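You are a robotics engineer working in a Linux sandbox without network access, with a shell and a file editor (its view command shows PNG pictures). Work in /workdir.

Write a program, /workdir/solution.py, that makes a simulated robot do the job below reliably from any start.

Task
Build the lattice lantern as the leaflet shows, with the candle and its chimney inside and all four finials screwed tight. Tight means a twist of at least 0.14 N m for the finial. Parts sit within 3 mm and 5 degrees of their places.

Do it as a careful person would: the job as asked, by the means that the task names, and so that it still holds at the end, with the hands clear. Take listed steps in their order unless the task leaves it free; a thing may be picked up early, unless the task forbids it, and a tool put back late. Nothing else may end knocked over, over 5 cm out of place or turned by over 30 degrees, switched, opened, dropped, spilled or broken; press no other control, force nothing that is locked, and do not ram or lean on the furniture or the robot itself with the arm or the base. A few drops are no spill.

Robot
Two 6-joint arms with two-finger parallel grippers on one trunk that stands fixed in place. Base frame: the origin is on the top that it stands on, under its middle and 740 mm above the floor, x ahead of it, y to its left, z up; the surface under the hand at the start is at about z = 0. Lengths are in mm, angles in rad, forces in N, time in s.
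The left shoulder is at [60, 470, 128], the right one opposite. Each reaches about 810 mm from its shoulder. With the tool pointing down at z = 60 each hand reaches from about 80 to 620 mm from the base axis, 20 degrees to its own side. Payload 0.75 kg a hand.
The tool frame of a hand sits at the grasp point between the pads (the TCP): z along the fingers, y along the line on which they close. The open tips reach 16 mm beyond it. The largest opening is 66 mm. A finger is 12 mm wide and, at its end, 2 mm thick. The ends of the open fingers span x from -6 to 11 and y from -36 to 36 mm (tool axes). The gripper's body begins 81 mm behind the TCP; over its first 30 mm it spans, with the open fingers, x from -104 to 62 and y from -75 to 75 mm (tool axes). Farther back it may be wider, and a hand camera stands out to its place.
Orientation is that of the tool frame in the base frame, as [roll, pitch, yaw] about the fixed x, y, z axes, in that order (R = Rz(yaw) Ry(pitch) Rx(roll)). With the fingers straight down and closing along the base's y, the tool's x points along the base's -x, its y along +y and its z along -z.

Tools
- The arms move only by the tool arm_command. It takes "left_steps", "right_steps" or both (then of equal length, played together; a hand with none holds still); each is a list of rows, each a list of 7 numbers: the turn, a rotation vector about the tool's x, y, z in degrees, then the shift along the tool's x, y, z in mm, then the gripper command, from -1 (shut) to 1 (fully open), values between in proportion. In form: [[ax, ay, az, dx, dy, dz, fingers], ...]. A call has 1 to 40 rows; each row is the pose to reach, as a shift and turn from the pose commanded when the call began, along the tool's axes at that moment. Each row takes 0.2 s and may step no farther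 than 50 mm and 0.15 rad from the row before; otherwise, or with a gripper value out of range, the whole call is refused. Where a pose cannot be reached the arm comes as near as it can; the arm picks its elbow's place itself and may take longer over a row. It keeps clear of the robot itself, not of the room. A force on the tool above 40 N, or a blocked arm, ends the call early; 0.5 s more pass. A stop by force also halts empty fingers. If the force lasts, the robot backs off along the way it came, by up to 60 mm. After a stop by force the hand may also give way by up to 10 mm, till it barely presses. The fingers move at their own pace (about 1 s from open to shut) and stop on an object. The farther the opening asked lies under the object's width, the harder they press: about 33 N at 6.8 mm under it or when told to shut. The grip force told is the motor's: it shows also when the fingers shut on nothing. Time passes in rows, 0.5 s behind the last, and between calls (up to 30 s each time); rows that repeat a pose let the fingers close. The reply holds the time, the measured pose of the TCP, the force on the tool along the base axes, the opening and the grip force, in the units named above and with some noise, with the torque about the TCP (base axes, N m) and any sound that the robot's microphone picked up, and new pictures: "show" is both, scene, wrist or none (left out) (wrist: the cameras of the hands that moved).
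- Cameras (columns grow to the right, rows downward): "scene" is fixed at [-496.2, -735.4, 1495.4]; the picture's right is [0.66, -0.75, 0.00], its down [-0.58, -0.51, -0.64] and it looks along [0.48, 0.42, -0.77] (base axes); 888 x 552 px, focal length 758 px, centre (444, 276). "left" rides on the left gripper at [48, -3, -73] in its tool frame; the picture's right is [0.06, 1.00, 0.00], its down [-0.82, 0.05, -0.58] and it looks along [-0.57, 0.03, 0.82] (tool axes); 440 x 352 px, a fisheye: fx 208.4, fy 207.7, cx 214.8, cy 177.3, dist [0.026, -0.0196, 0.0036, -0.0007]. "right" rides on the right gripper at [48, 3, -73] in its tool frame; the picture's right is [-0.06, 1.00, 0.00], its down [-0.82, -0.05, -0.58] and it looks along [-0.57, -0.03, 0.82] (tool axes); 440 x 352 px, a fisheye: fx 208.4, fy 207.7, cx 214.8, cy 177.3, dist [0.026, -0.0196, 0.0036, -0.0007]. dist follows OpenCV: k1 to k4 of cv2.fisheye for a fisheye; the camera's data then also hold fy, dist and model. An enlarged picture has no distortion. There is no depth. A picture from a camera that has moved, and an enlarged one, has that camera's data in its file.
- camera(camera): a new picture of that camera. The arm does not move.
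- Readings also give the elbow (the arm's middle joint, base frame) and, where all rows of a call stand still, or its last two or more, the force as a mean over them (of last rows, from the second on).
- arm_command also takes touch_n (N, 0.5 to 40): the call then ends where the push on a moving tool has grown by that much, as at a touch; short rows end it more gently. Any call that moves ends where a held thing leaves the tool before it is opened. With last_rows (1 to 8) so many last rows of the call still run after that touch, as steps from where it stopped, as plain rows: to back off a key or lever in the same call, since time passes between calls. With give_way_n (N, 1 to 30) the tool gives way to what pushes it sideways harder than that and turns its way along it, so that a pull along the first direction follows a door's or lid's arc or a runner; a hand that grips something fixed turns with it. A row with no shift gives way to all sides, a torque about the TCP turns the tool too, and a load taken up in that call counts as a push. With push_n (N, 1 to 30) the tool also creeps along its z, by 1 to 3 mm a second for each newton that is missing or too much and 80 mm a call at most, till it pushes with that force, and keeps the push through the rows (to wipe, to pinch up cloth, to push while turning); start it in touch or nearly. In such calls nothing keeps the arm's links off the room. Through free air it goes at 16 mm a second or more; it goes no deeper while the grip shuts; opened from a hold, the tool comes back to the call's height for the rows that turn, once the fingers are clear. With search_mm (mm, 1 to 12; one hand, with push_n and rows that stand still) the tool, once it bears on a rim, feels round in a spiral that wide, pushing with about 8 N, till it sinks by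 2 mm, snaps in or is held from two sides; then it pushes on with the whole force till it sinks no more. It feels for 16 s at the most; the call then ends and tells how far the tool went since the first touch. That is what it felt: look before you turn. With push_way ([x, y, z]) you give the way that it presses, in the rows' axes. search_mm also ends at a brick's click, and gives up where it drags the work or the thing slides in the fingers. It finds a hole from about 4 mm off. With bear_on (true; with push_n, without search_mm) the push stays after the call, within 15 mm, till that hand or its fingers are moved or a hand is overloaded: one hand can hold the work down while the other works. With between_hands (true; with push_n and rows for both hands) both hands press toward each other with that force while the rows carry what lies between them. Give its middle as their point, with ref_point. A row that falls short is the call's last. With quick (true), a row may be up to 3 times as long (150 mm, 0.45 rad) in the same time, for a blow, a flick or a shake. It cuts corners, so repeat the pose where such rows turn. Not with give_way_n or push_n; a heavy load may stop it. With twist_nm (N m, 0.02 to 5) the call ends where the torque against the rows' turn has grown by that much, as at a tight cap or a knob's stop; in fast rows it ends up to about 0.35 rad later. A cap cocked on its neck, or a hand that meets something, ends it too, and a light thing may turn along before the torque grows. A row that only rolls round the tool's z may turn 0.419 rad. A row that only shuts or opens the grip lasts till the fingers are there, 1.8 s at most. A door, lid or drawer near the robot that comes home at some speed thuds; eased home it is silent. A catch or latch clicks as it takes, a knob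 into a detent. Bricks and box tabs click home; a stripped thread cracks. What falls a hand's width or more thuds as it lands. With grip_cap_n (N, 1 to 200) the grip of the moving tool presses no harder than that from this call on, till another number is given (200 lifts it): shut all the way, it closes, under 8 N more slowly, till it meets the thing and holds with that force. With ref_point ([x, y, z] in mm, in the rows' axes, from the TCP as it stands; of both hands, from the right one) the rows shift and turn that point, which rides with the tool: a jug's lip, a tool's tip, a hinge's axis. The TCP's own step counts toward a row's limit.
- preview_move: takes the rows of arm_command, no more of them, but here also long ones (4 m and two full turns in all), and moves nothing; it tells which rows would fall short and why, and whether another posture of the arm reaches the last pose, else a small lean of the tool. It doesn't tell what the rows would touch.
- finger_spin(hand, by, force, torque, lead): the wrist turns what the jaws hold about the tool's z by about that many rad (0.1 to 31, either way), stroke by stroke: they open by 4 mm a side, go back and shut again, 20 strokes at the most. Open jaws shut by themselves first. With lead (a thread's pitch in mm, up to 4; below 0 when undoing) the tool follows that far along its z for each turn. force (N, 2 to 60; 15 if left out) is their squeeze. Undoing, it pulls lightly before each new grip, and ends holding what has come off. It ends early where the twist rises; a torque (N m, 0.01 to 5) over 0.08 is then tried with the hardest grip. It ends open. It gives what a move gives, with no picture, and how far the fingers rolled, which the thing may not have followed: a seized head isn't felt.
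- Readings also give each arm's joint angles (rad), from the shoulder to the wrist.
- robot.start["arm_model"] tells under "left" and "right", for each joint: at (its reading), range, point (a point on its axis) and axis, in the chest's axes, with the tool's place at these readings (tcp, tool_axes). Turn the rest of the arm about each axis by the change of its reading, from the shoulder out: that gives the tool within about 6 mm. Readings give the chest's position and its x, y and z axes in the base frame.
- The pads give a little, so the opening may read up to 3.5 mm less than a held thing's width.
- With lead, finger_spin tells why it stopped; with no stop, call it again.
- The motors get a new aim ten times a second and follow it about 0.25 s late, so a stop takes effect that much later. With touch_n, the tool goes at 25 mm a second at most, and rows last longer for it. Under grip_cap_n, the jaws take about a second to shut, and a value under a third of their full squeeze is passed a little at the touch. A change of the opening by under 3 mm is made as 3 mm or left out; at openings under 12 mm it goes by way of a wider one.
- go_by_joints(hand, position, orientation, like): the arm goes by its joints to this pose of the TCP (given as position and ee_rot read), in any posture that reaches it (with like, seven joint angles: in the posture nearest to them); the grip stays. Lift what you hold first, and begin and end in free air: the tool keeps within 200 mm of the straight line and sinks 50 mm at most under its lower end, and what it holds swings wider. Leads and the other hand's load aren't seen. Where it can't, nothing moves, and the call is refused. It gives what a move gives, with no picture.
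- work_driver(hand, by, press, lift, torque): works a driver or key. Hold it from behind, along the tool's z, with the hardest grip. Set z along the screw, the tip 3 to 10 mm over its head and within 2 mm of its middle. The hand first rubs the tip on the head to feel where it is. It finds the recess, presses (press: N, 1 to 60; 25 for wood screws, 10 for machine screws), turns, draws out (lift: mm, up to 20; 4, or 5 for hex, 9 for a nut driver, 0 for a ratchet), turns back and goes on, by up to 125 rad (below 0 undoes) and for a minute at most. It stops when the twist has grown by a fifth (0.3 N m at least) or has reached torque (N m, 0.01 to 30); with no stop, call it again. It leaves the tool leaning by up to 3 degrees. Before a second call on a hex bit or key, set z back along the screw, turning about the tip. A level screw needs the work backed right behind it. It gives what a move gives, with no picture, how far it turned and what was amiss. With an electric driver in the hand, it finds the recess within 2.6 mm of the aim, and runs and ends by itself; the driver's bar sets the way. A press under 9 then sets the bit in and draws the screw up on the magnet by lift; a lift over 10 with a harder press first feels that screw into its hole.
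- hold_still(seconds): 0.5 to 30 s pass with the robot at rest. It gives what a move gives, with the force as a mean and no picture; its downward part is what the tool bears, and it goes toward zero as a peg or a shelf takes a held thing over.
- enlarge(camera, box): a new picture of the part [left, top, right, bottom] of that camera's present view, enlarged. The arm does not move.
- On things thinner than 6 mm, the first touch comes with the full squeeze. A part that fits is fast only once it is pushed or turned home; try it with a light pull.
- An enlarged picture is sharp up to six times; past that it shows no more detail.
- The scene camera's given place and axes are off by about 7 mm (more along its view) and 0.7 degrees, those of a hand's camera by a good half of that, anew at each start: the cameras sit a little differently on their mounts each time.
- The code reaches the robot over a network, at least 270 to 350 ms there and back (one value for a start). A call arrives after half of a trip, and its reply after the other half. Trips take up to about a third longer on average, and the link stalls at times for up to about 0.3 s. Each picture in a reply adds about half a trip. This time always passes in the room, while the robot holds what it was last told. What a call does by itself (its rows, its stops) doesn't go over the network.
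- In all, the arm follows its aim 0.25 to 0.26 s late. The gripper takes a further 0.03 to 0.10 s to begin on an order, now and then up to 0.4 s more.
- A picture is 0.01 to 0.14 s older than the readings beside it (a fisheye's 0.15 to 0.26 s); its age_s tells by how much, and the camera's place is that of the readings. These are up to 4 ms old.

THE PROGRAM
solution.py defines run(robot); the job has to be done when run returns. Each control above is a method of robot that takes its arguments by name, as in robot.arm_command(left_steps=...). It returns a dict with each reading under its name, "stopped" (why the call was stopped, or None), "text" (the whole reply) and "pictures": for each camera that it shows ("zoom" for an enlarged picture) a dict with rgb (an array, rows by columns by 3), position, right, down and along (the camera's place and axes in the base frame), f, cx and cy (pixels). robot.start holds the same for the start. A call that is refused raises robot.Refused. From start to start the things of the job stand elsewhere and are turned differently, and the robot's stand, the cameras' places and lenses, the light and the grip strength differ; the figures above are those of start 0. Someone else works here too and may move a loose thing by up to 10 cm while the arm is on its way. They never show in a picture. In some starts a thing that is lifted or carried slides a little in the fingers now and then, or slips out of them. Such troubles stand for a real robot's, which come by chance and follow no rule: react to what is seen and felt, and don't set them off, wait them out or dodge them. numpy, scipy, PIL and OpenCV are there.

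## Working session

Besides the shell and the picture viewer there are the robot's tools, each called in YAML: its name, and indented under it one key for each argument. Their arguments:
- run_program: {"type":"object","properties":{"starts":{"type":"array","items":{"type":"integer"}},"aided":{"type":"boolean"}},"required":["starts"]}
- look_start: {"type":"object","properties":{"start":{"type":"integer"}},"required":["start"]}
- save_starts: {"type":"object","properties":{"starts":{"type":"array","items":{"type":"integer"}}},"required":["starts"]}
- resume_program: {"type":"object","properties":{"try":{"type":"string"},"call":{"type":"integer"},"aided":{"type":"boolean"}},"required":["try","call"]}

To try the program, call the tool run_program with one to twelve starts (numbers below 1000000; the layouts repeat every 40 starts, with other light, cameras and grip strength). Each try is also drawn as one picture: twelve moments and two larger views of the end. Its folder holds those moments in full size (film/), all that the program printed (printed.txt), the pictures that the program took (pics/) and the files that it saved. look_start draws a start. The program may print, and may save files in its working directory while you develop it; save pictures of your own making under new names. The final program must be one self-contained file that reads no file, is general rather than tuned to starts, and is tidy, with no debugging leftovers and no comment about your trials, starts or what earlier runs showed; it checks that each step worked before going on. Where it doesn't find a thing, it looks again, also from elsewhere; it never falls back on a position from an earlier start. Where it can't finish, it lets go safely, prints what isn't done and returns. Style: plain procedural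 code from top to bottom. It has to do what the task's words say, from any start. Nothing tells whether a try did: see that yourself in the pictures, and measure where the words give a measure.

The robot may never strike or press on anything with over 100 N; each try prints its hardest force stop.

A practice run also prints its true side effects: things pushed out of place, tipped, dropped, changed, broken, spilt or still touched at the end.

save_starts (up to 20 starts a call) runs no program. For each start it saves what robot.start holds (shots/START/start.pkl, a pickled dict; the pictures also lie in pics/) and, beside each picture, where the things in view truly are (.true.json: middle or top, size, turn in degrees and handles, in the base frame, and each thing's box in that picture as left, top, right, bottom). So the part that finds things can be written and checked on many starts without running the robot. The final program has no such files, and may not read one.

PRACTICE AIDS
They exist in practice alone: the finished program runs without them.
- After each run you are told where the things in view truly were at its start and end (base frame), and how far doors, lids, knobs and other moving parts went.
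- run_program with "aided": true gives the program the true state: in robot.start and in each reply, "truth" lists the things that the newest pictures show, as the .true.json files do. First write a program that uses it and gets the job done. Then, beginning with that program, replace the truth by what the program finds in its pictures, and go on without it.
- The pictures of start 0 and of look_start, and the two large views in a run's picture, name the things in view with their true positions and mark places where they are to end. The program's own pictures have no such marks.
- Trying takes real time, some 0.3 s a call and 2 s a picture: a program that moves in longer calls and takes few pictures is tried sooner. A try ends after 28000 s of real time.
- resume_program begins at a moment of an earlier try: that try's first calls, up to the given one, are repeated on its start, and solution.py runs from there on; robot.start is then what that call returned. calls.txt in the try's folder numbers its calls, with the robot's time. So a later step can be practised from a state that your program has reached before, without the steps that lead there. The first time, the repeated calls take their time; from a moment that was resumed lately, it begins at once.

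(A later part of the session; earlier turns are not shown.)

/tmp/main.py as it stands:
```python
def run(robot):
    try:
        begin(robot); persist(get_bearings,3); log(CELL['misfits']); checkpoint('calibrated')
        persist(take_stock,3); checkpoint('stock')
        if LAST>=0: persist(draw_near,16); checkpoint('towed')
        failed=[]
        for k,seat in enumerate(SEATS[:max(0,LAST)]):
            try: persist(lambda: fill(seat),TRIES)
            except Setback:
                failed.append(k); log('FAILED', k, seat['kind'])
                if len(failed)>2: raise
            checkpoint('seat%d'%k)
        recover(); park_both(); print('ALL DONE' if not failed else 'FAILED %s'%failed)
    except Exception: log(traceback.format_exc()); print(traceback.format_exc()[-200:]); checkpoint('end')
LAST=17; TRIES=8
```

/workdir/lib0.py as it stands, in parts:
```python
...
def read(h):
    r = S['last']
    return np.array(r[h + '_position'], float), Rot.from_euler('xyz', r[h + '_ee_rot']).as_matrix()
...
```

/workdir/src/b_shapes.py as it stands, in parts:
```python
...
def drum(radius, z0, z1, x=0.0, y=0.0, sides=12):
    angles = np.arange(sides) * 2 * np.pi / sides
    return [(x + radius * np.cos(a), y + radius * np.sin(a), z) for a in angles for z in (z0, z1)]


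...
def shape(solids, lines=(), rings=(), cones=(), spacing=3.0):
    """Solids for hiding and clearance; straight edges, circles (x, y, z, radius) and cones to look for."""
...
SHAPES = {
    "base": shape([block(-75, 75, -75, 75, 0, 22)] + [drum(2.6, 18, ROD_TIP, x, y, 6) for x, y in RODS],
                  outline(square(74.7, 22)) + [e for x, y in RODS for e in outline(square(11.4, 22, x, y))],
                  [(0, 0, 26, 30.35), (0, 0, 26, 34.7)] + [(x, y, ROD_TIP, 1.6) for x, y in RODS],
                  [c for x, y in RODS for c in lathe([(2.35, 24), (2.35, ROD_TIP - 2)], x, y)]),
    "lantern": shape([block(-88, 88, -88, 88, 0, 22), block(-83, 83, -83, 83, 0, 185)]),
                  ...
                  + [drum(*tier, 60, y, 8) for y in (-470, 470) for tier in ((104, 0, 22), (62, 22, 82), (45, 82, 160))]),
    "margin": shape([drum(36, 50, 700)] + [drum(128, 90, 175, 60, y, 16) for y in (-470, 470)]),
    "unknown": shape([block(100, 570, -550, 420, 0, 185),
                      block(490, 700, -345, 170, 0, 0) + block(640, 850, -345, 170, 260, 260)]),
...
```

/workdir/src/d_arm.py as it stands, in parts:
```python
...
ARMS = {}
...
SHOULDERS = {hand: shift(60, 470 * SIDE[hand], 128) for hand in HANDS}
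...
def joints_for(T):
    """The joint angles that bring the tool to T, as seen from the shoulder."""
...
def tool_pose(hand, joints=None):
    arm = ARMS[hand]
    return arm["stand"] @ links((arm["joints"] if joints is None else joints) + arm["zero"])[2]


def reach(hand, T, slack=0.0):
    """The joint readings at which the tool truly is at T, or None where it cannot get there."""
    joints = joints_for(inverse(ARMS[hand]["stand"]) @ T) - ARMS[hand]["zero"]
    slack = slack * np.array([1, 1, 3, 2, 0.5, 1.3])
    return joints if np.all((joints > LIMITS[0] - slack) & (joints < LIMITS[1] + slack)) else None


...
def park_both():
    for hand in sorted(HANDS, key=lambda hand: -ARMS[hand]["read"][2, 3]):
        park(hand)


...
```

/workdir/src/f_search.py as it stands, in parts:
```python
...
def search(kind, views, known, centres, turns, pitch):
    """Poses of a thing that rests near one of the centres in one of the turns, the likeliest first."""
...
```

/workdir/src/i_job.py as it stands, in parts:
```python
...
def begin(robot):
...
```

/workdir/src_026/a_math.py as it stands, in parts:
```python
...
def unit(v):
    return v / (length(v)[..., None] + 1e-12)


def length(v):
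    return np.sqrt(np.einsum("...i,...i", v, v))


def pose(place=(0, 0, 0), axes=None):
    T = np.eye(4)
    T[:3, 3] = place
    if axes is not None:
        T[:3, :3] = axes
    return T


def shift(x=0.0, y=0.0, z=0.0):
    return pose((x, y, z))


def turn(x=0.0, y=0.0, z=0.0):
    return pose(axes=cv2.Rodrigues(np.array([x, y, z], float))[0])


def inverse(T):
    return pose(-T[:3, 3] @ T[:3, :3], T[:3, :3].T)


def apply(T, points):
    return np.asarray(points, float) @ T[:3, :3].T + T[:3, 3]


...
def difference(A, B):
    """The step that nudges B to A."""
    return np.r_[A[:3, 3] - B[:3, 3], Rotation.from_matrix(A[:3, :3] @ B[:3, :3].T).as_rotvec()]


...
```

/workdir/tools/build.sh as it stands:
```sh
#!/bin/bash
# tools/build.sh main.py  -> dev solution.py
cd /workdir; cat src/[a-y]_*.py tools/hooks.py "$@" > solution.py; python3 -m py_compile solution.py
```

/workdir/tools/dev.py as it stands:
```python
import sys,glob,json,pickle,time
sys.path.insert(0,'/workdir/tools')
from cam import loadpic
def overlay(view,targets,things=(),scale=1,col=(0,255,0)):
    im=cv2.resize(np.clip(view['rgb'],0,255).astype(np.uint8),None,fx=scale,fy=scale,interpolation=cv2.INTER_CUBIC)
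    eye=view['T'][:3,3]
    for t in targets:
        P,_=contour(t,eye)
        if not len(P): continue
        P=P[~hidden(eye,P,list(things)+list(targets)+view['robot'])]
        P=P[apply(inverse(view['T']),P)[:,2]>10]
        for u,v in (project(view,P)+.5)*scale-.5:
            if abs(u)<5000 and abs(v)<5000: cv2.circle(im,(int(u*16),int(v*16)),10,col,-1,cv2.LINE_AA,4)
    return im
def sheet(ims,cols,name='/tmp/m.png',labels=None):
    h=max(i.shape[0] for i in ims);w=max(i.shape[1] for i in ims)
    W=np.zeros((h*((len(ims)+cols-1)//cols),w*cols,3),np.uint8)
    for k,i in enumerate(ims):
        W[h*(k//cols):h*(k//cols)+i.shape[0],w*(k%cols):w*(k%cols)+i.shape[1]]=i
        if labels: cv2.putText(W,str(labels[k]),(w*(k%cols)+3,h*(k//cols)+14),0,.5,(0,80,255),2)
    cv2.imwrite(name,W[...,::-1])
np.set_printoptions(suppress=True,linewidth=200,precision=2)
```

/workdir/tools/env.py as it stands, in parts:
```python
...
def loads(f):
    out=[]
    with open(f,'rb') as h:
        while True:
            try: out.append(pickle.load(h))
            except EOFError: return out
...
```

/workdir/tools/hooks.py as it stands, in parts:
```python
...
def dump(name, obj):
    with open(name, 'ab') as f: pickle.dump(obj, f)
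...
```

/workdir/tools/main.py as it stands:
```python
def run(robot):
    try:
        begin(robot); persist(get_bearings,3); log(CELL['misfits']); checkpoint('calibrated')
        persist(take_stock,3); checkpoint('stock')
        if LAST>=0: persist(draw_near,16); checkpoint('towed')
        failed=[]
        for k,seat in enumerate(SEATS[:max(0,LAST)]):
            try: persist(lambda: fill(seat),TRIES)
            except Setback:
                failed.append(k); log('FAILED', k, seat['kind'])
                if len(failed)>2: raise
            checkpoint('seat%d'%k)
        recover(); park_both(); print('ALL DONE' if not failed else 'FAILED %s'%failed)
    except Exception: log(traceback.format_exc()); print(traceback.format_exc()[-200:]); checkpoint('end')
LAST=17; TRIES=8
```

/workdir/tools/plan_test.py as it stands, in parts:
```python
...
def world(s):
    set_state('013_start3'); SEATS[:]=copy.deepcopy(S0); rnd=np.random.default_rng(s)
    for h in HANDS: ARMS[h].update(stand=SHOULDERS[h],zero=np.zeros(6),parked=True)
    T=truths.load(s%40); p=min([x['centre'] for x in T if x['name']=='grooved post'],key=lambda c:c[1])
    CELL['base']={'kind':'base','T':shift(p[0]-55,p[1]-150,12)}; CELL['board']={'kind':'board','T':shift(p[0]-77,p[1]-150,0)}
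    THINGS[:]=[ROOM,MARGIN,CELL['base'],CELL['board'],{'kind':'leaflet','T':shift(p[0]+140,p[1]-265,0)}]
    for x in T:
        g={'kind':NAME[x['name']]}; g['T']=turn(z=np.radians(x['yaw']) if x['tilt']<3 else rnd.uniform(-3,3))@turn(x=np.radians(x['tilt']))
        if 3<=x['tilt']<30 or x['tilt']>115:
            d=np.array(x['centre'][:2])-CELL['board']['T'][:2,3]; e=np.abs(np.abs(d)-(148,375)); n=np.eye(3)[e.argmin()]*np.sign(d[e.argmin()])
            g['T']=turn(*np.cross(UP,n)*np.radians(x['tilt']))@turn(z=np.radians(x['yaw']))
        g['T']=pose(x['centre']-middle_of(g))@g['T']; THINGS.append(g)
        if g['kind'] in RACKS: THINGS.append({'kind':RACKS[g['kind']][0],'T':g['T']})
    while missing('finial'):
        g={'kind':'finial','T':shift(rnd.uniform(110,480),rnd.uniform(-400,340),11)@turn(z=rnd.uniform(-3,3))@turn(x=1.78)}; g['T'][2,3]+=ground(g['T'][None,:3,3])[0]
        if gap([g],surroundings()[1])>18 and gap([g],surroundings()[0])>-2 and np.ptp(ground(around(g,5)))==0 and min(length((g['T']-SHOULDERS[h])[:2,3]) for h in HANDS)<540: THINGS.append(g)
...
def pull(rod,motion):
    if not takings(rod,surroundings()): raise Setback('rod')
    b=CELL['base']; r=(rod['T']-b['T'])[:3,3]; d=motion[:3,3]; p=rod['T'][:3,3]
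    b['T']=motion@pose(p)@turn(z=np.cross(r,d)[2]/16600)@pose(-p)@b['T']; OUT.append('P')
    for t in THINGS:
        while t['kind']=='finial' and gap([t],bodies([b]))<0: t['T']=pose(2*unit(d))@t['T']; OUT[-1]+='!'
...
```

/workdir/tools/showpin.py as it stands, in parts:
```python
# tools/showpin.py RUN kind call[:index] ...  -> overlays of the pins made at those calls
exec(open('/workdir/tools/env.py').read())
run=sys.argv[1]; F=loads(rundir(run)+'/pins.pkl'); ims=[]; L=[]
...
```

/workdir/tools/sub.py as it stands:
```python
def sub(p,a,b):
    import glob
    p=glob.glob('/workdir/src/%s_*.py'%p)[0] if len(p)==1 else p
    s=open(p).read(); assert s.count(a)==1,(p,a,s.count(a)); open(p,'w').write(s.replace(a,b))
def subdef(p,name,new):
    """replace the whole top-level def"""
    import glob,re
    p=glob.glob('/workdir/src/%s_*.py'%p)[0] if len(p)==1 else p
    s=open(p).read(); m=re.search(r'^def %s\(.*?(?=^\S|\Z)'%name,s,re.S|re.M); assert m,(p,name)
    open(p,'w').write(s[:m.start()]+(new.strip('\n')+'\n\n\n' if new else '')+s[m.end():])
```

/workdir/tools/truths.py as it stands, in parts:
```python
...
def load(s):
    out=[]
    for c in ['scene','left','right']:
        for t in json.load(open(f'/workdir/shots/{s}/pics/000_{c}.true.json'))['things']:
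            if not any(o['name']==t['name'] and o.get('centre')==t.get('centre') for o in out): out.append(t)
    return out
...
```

```bash
cd /workdir && sed -i "s/set_state('013_start3'); /set_state('013_start3'); CELL['pulls']=0; /; s/OUT.append('P')/OUT.append('P'); CELL['pulls']+=1/" tools/plan_test.py; timeout 570 python3 tools/plan_test.py "range(0,20)" > /tmp/p1.txt 2>&1 & timeout 570 python3 tools/plan_test.py "range(20,40)" > /tmp/p2.txt 2>&1; wait; cat /tmp/p[12].txt | cut -c1-150
```

```text
0 28s P P P [283   3] can(-17,70,0) _l100 _l100 >l60 >l70 >r60 >l60
1 17s P P [283  12] can(-17,70,0) chi(-21,30,0) >l70 _l100 >l-70 >r70 >r-60
2 26s _r100 >l70 P P [283   0] can(-47,60,0) _l-100 >l-70 _r100 >r60 >r70
3 28s _r100 P P [283   0] _r130 >r60 >r60 >r70 >r60
4 35s >l-70 P _r-130 P P P [282   0] can(-24,70,0) >l-70 >l60 >l-70
5 33s can>r10 >r-70 P P P [285   4] >l60 _r130 >r70 >r60
6 23s >r60 _r100 P P [283   0] >r60 >r70
7 17s P [283   2] >l-70 >l-70 >r70 _l100 >l60
8 33s _r100 _l100 P P P [283   3] >l60 _l100 >l60 >r60 _r130 >r60
9 26s P P [283   0] _l100 _l-130 >l60 _l-130 >l60 >r60 >r60
10 23s >r60 P P P [283   3] can(-24,70,0) >l-70 >l70 >l60
11 27s P _r-130 P [286  -1] _l100 >l60 >r-70 >r70 >r60
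12 24s cup>r10 P P [283   0] can(-33,70,0) _l130 >r60 >r60 _r100 >r70
13 24s _r100 P P [283  10] can(-18,-70,0) >l60 >r60 >r60 >r60
14 30s >r60 _l130 P P P [285   4] >l60 >r-30 >r60 >r-70
15 18s P P [283   0] can(-18,70,0) _l100 >l70 >l70 >r60 >l60
16 21s P P [283   0] _l100 >l60 >l-70 >r70 >r70
17 20s P P [283   0] _l100 >l60 >l70 >l60 >l60
18 27s >r60 >l30 P P P [283   3] cup>r40 >l-70 _l-130 >l60
19 26s can>r20 >l60 P P [283   0] >l60 >l60
20 32s can>r20 >l-60 P P [283   0] _l100 _l-130 >r60 >r70 >r60
21 41s _r100 P P [283   0] can(-18,70,0) _l-100 >l60 >r70 >r70 FAIL finial none [129. 346.   9.] ax[ 0.93 -0.3  -0.21] []
22 26s chi>l10 P P [283   0] can(-17,70,0) >l60 _l-130 >r60 _r-95 _r100 >r60 >r70
23 31s >r70 P P [283   0] _r100 _r100 >r70 >r60 >r70
24 35s can>r20 >r70 P P [283   0] >l70 _r100 >r60 _r100 >r70
25 29s >l60 >r-60 P P [283   0] can_r100 can(-18,70,0) chi(-24,30,0) _r130 >r60 >r60
26 28s _r130 P P [283  10] >l70 _r-100 >r60 >r60 >r60
27 34s _r100 P P P [283   3] >r-70 _r130 >r-70 _r100 >r70 >r70
28 22s P P [283   0] can>r50 _l-95 >l70 >l60 _r100 >r70 _r100 >r60
29 28s _l100 P P P [285   4] chi(-13,30,0) >l70 >l60 >r60 >r60
30 30s P P [283   0] _l100 _l-100 >l70 _l-130 >l60 _r-100 >r60 >r60
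31 47s _l70 >l30 >r0 P P P [285   4] >l60 FAIL finial none [ 111. -357.    8.] ax[-0.91  0.35 -0.21] []
32 19s P P [280   1] pan(-37,-70,20) >l70 >l70 >r70 >l-70
33 36s _r100 >r60 P P [283   0] _l100 >l60 _r130 >r60 >r60
34 38s _r130 _r100 P P P [285   4] _l100 >l60 >l60 >r60 _r100 >r60
35 17s >r0 P P P [285   4] FAIL candle none [ 199. -468.   16.] ax[-0.83 -0.56  0.  ] []
36 21s _r100 P P [283   0] can(-25,-70,0) _l130 >l70 _r130 >r60 >r70 >r70
37 22s P P [280   1] pan(-37,-70,20) _r100 >r0 >r60 >r60 >r60
38 22s >l-60 P P [283   0] >l-70 >r-60 >r60
```

```bash
cd /workdir && cat > /tmp/m_prev.py <<'E'

def run(robot):
    begin(robot); park_both(); hand='right'; arm=ARMS[hand]; rnd=np.random.default_rng(int(robot.start['left_position'][0]*10)); n=0
    while n<350:
        az=rnd.uniform(-1,1.4); z=rnd.choice([12,20,30,60,100]); R=turn(z=rnd.uniform(-np.pi,np.pi))@turn(y=np.pi+rnd.uniform(-1.1,1.1)); op=rnd.choice([35,66])
        Ts=[shift(60+r*np.cos(az),-470+r*np.sin(az),z)@R for r in np.arange(270,80,-6.)]
        Q=[reach(hand,T,.1) for T in Ts]
        k=next((i for i,q in enumerate(Q) if q is None or (i and abs(q-Q[i-1]).max()>.5)),len(Q))
        if k<12: continue
        Ts=[tool_pose(hand,q) for q in np.linspace(arm['joints'],Q[0],9)[1:]]+Ts[1:k]
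        steps=[difference(inverse(arm['command'])@T,np.eye(4)) for T in Ts]
        rows=[np.r_[np.degrees(s[3:]),s[:3],op/33-1].tolist() for s in steps]; n+=1
        try: r=robot.preview_move(right_steps=rows); dump('prev.pkl',(Ts,op,r['text']))
        except robot.Refused as e: dump('prev.pkl',(Ts,op,'REFUSED '+str(e)))
E
tools/build.sh /tmp/m_prev.py
```

```text
(no output)
```

run_program:
  starts: [1]
  aided: true

```text
start 1: the program ran to its end; ended at 139 s after 354 calls; force stops 0; side effects: none; picture: runs/027_start1/film.png
truly, at the start (base frame, mm): grooved post middle [380.0, 325.0, 75.0], turned -90.0 degrees; lattice panel middle [240.0, 295.0, 71.0], turned 0.0 degrees; grooved post middle [380.0, 270.0, 75.0], turned -90.0 degrees; lattice panel middle [240.0, 250.0, 71.0], turned 0.0 degrees; grooved post middle [380.0, 215.0, 75.0], turned -90.0 degrees; lattice panel middle [240.0, 205.0, 71.0], turned 0.0 degrees; grooved post middle [380.0, 160.0, 75.0], turned -90.0 degrees; lattice panel middle [240.0, 160.0, 71.0], turned 0.0 degrees; candle cup middle [140.0, -270.0, 17.0], turned 108.0 degrees; pillar candle middle [101.0, 5.0, 16.0], turned -90.0 degrees; chimney middle [199.0, -455.0, 26.0], turned 177.0 degrees; top frame middle [401.0, -168.0, 18.0], turned -19.0 degrees; copper hood middle [159.0, -149.0, 38.0], turned -71.0 degrees; finial middle [148.0, 133.0, 13.0], turned 169.0 degrees; finial middle [473.0, 170.0, 9.0], turned 60.0 degrees; finial middle [161.0, 79.0, 21.0], turned 133.0 degrees
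truly, at the end (base frame, mm): grooved post middle [380.0, 325.0, 75.0], turned -90.0 degrees; lattice panel middle [240.0, 295.0, 71.0], turned 0.0 degrees; grooved post middle [380.0, 270.0, 75.0], turned -90.0 degrees; lattice panel middle [240.0, 250.0, 71.0], turned 0.0 degrees; grooved post middle [380.0, 215.0, 75.0], turned -90.0 degrees; lattice panel middle [240.0, 205.0, 71.0], turned 0.0 degrees; grooved post middle [380.0, 160.0, 75.0], turned -90.0 degrees; lattice panel middle [240.0, 160.0, 71.0], turned 0.0 degrees; candle cup middle [140.0, -270.0, 17.0], turned 108.0 degrees; pillar candle middle [101.0, 5.0, 16.0], turned -90.0 degrees; chimney middle [199.0, -455.0, 26.0], turned 177.0 degrees; top frame middle [401.0, -168.0, 18.0], turned -19.0 degrees; copper hood middle [159.0, -149.0, 38.0], turned -71.0 degrees; finial middle [148.0, 133.0, 13.0], turned 169.0 degrees; finial middle [473.0, 170.0, 9.0], turned 60.0 degrees; finial middle [161.0, 79.0, 21.0], turned 133.0 degrees
```

```bash
cd /workdir && cat > /tmp/a.py <<'E'
exec(open('/workdir/tools/env.py').read())
import re,collections
P=loads('runs/027_start1/prev.pkl')
print(collections.Counter(re.sub(r'[-0-9.]+','N',t)[:110] for _,_,t in P).most_common(8))
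print([t[:500] for _,_,t in P if 'body' in t][:2])
E
python3 /tmp/a.py
```

```text
[('right hand would fall short: row N, N, N, N, N, N, N, N, N, N, N, N, N, N (row N: the arm would meet the robot', 33), ('right hand would fall short: row N, N, N, N, N, N, N, N, N, N, N, N, N, N, N, N, N, N, N, N, N, N, N, N, N, N,', 31), ("right hand would fall short: row N, N, N, N, N, N, N, N, N, N, N (row N: the arm would meet the robot's body; ", 29), ('right hand would fall short: row N, N, N, N, N, N, N, N, N, N, N, N, N, N, N (row N: the arm would meet the ro', 27), ("right hand would fall short: row N, N, N, N, N, N, N, N, N, N (row N: the arm would meet the robot's body; sho", 26), ("right hand would fall short: row N, N, N, N, N, N, N, N, N (row N: the arm would meet the robot's body; short ", 21), ('right hand would fall short: row N, N, N, N, N, N, N, N, N, N, N, N, N, N, N, N (row N: the arm would meet the', 19), ('right hand would fall short: row N, N, N, N, N, N, N, N, N, N, N, N, N, N, N, N, N, N (row N: the arm would me', 19)]
["right hand would fall short: row 24, 25, 26, 27, 28, 29, 30, 31, 32, 33, 34, 35, 36, 37, 38, 39 (row 24: the arm would meet the robot's body; short by 4.0 mm and 0.0 rad; no clear posture reaches the last pose from here)", "right hand would fall short: row 36, 37, 38, 39 (row 36: the arm would meet the robot's body; short by 6.0 mm and 0.0 rad; no clear posture reaches the last pose from here)"]
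```

```bash
cd /workdir && cat > /tmp/a.py <<'E'
exec(open('/workdir/tools/env.py').read())
import re,collections
P=loads('runs/027_start1/prev.pkl'); X=[]
for Ts,op,t in P:
    m=re.search(r"\(row (\d+): the arm would meet the robot's body; short by ([\d.]+)",t)
    if m and int(m[1])>9:
        k=int(m[1])-1; T=Ts[k]; T=pose(unit((Ts[k-1]-T)[:3,3])*min(6,float(m[2])))@T
        q=joints_for(inverse(SHOULDERS['right'])@T); X.append((T,q,op))
print(len(X)); pickle.dump(X,open('/tmp/X.pkl','wb'))
im=np.full((700,1400,3),255,np.uint8)
for T,q,op in X:
    d=[]
    for b in SHAPES['hand']['solids']:
        p=apply(inverse(SHOULDERS['right'])@T,b['points'][:,:3]); d.append(length(p[:,:2]).min())
    s=apply(inverse(T),SHOULDERS['right'][:3,3])
    col=tuple(int(c) for c in cv2.applyColorMap(np.uint8([[np.clip((s[2]+220)*1.1,0,255)]]),cv2.COLORMAP_JET)[0,0])
    cv2.circle(im,(int(350+1.4*s[0]),int(350+1.4*s[1])),4 if op>40 else 2,col,-1)
    cv2.circle(im,(int(1050+100*np.arctan2(s[1],s[0])),int(690-4*min(d))),4 if op>40 else 2,col,-1)
for r in (50,100,150,200): cv2.circle(im,(350,350),int(1.4*r),(0,0,0)); cv2.line(im,(730,690-4*r),(1400,690-4*r),(0,0,0))
cv2.imwrite('/tmp/m.png',im)
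E
python3 /tmp/a.py
```

```text
318
```

View /tmp/m.png

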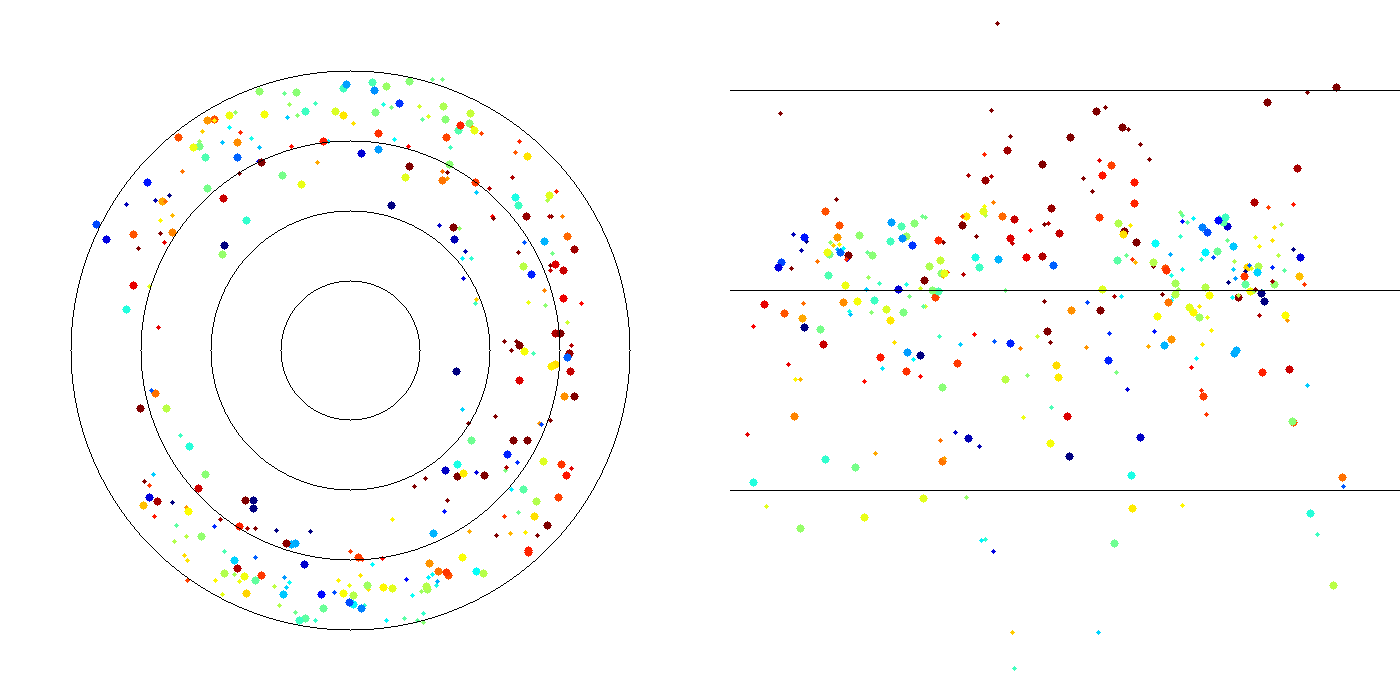

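```bash
cd /workdir && cat > /tmp/a.py <<'E'
exec(open('/workdir/tools/env.py').read())
X=pickle.load(open('/tmp/X.pkl','rb')); S=SHOULDERS['right']
cols=[(255,0,0),(0,160,0),(0,0,255),(200,200,0),(200,0,200),(0,0,0),(0,0,0)]
slabs=[(0,25),(25,60),(60,90),(90,130),(130,170),(170,230),(230,330)]
ims=[np.full((380,380,3),255,np.uint8) for _ in range(8)]
for T,q,op in X:
    B=[(T,b) for b in SHAPES['hand']['solids']]+[(T@shift(y=op/2),SHAPES['finger+']['solids'][0]),(T@shift(y=-op/2),SHAPES['finger-']['solids'][0])]
    for k,(M,b) in enumerate(B):
        P=apply(M,b['points'][:,:3])-(60,-470,0)
        for p in P[length(P[:,:2])<185]:
            for i,(lo,hi) in enumerate(slabs):
                if lo<=p[2]<hi: ims[i][int(190-p[1]),int(190+p[0])]=cols[k]
            if 0<p[2]<370: ims[7][int(375-p[2]),int(2*length(p[:2]))]=cols[k]
for im in ims[:7]:
    for r in (50,100,150): cv2.circle(im,(190,190),r,(0,200,255))
for r in (50,100,150): cv2.line(ims[7],(2*r,0),(2*r,380),(0,200,255)); cv2.line(ims[7],(0,375-2*r),(380,375-2*r),(0,200,255))
sheet(ims,4,labels=[str(s) for s in slabs]+['rz'])
E
python3 /tmp/a.py
```

```text
(no output)
```

View /tmp/m.png

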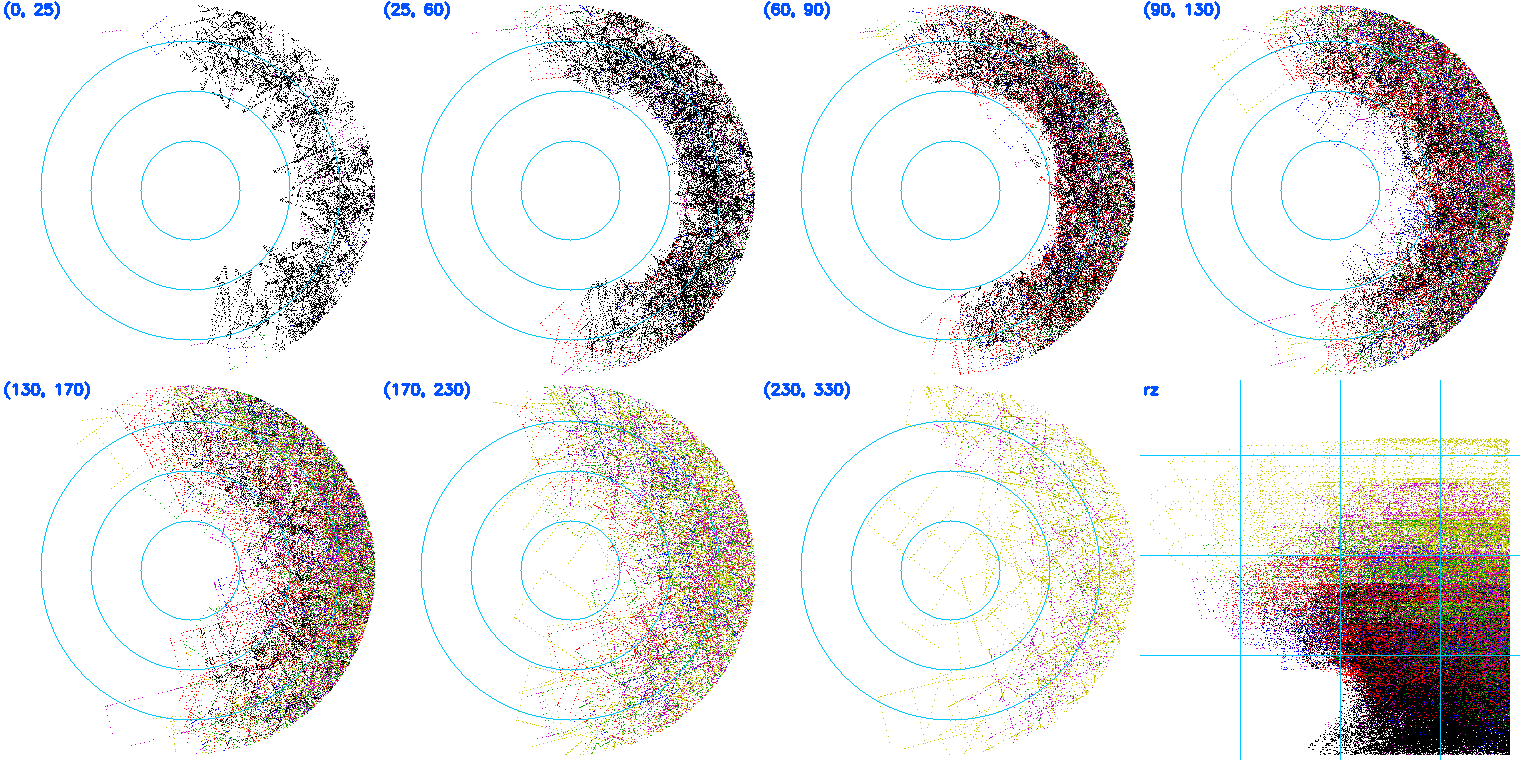

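```bash
cd /workdir && cat > /tmp/a.py <<'E'
exec(open('/workdir/tools/env.py').read())
X=pickle.load(open('/tmp/X.pkl','rb')); S=SHOULDERS['right']; R=[]
for T,q,op in X:
    B=[(T,b) for b in SHAPES['hand']['solids']]+[(T@shift(y=33),SHAPES['finger+']['solids'][0]),(T@shift(y=-33),SHAPES['finger-']['solids'][0])]
    R.append([(lambda P:np.c_[length(P[:,:2]),P[:,2]])(apply(M,b['points'][:,:3])-(60,-470,0)) for M,b in B])
def dist(P,r,z0,z1): return np.hypot(np.maximum(P[:,0]-r,0),np.maximum(np.maximum(P[:,1]-z1,z0-P[:,1]),0)).min()
for r,z0,z1 in ((90,0,70),(100,0,80),(90,30,70),(80,40,60),(100,30,82)):
    D=np.array([[dist(P,r,z0,z1) for P in B] for B in R]); print(r,z0,z1,np.percentile(D.min(1),[0,5,25,50,75,90,97,100]).round(1),np.bincount(D.argmin(1)))
D=np.array([[dist(P,100,0,80) for P in B] for B in R])
for k in np.argsort(-D.min(1))[:14]:
    T=X[k][0]; print(D[k].round(),'z',T[2,3].round(),'toward',(T[:3,:3].T@unit((S-T)[:3,3]*(1,1,0))).round(1),'up',T[2,:3].round(1))
E
python3 /tmp/a.py
```

```text
90 0 70 [ 0.  11.9 19.4 23.5 27.2 29.7 32.6 46.9] [75  2 20  1 24 99 97]
100 0 80 [ 0.   0.6  7.7 11.6 15.4 17.9 20.  36.9] [85  4 18  1 24 97 89]
90 30 70 [ 2.6 12.8 19.8 23.6 27.2 29.7 32.6 46.9] [75  2 20  1 24 99 97]
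80 40 60 [15.7 25.2 32.  35.9 39.3 42.9 46.3 56.9] [ 71   1  21   1  24 101  99]
100 30 82 [ 0.   1.2  7.5 11.4 14.9 17.3 19.6 34.9] [88  5 17  1 24 94 89]
[ 65.  65. 117. 114.  37.  46.  69.] z 100.0 toward [-0.8  0.3 -0.5] up [ 0.6  0.  -0.8]
[ 62.  61. 115. 109.  30.  44.  70.] z 100.0 toward [-0.7  0.4 -0.6] up [ 0.6  0.  -0.8]
[ 57.  56.  30. 102. 115.  40.  28.] z 100.0 toward [ 0.7 -0.2 -0.6] up [-0.7  0.  -0.7]
[ 49.  38. 106.  83.  27.  55.  40.] z 30.0 toward [-1.  -0.2 -0.2] up [ 0.2  0.  -1. ]
[ 55.  53.  27.  98. 115.  54.  28.] z 100.0 toward [ 0.7 -0.4 -0.6] up [-0.7  0.  -0.7]
[ 64.  65. 103. 114.  37.  54.  27.] z 100.0 toward [-0.7 -0.5 -0.5] up [ 0.6  0.  -0.8]
[ 60.  59.  34. 106. 117.  24.  51.] z 100.0 toward [ 0.7  0.4 -0.6] up [-0.6  0.  -0.8]
[ 60.  60.  35. 108. 117.  59.  21.] z 100.0 toward [ 0.6 -0.6 -0.5] up [-0.6  0.  -0.8]
[ 88. 105.  99. 152. 123.  88.  21.] z 100.0 toward [ 0.1 -1.   0. ] up [ 0.  0. -1.]
[21. 65. 88. 92. 72. 20. 99.] z 12.0 toward [-0.1  1.   0.2] up [-0.9  0.  -0.5]
[ 51.  47.  20.  90. 111.  27.  59.] z 100.0 toward [ 0.6  0.5 -0.6] up [-0.7  0.  -0.7]
[ 40.  81.  83. 117.  98.  96.  20.] z 60.0 toward [ 0.2 -1.   0.2] up [ 0.6  0.  -0.8]
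[ 46.  53.  89. 105.  56.  20.  42.] z 60.0 toward [-0.9  0.3 -0.2] up [ 0.2  0.  -1. ]
[ 19.  73.  85.  77.  77.  35. 132.] z 30.0 toward [-0.2  1.  -0.2] up [ 0.8  0.  -0.5]
```

```bash
cd /workdir
cat > /tmp/e.py <<'E'
exec(open('/workdir/tools/sub.py').read())
sub('b','''shape([drum(36, 50, 700)] + [drum(128, 90, 175, 60, y, 16) for y in (-470, 470)]),''','''shape([drum(36, 50, 700)]
                    + [drum(*tier, 60, y, 20) for y in (-470, 470) for tier in ((114, 25, 93), (65, 93, 180))]),''')
E
python3 /tmp/e.py;  timeout 570 python3 tools/plan_test.py "[1,21,31,35,25,29,39,5,9,20]" > /tmp/p1.txt 2>&1 & timeout 570 python3 tools/plan_test.py "range(40,54)" > /tmp/p2.txt 2>&1; wait; cat /tmp/p[12].txt | cut -c1-150
```

```text
1 17s P P [283  12] can(-17,70,0) chi(-21,30,0) >l70 _l100 >l-70 >r60 >r-60
21 21s _r100 P P [283   0] can(-18,70,0) >l-70 _l100 >r60 >r60 >r70
31 35s _l70 >l30 >r0 P P P [285   4] >l60 _l-100 >l60
35 17s >r0 P P P [285   4] FAIL candle none [ 199. -468.   16.] ax[-0.83 -0.56  0.  ] []
25 29s >l60 >r-60 P P [283   0] can_r100 can(-18,70,0) chi(-24,30,0) _r130 >r60 >r60
29 27s _r100 P P P [285   4] chi(-13,30,0) >l70 >r60 >r60 >r60
39 24s _r100 >l60 P P [283   0] >r60 >r60
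5 32s can>r10 >r-70 P P P [285   4] >l60 _r130 >r70 >r60
9 30s P P [283   0] _l100 _l100 >l60 >l60 >r60 _l-130 >l60
20 28s can>r20 >l-60 P P [283   0] >l70 >r70 _l100 >l60
40 27s P P P [283   3] can(-24,70,0) _l-100 >l60 >l70 >r60 _l-100 >l60
41 23s P P [283  12] can(-19,-70,0) chi(-21,30,0) >l70 _l100 >l-70 >r70 _l-95 >l-70
42 28s _r100 _l100 _r100 P P [283   0] can(-25,70,0) _l100 >l60 >l60 >r-70 >r60
43 23s P P [283   0] _l100 >l60 _r100 >r60 >r70 >r60
44 26s _l-130 >l60 P P P [285   4] can(-18,70,0) >l60 >r60 _l100 >l60
45 31s can>r10 >r70 P P P [285   4] >l-70 >l70 _r130 >r60
46 22s _r130 >r-70 P P [283   0] >r60 >r60
47 25s P [283   2] >l60 _l100 >l60 _r100 >r60 _r-100 >r60
48 26s >r60 P P P [283   3] >l70 _l100 >l60 >r70
49 26s P P [283   0] _l100 >l60 >l70 _r100 >r70 >r60
50 34s _r100 >r60 P P P [283   3] can(-18,70,0) _l100 >l60 >l60 >r70
51 22s _l130 P [283   2] _l100 >l60 >r60 >r70 _r100 >r70
52 24s cup>r10 P P [283   0] can(-17,70,0) >l-70 >r70 _r100 >r70
53 22s >r70 P P [283  10] can(-18,70,0) _l-100 >l70 >l60 >r60
```

```bash
cd /workdir && ls && wc -l src/*.py
```

```text
__pycache__
lib0.py
pics
runs
shots
solution.py
src
src_025
src_026
start0
tools
   68 src/a_math.py
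  123 src/b_shapes.py
  180 src/c_vision.py
  284 src/d_arm.py
  169 src/e_look.py
  303 src/f_search.py
  130 src/g_grasp.py
  292 src/h_handle.py
  225 src/i_job.py
 1774 total
```

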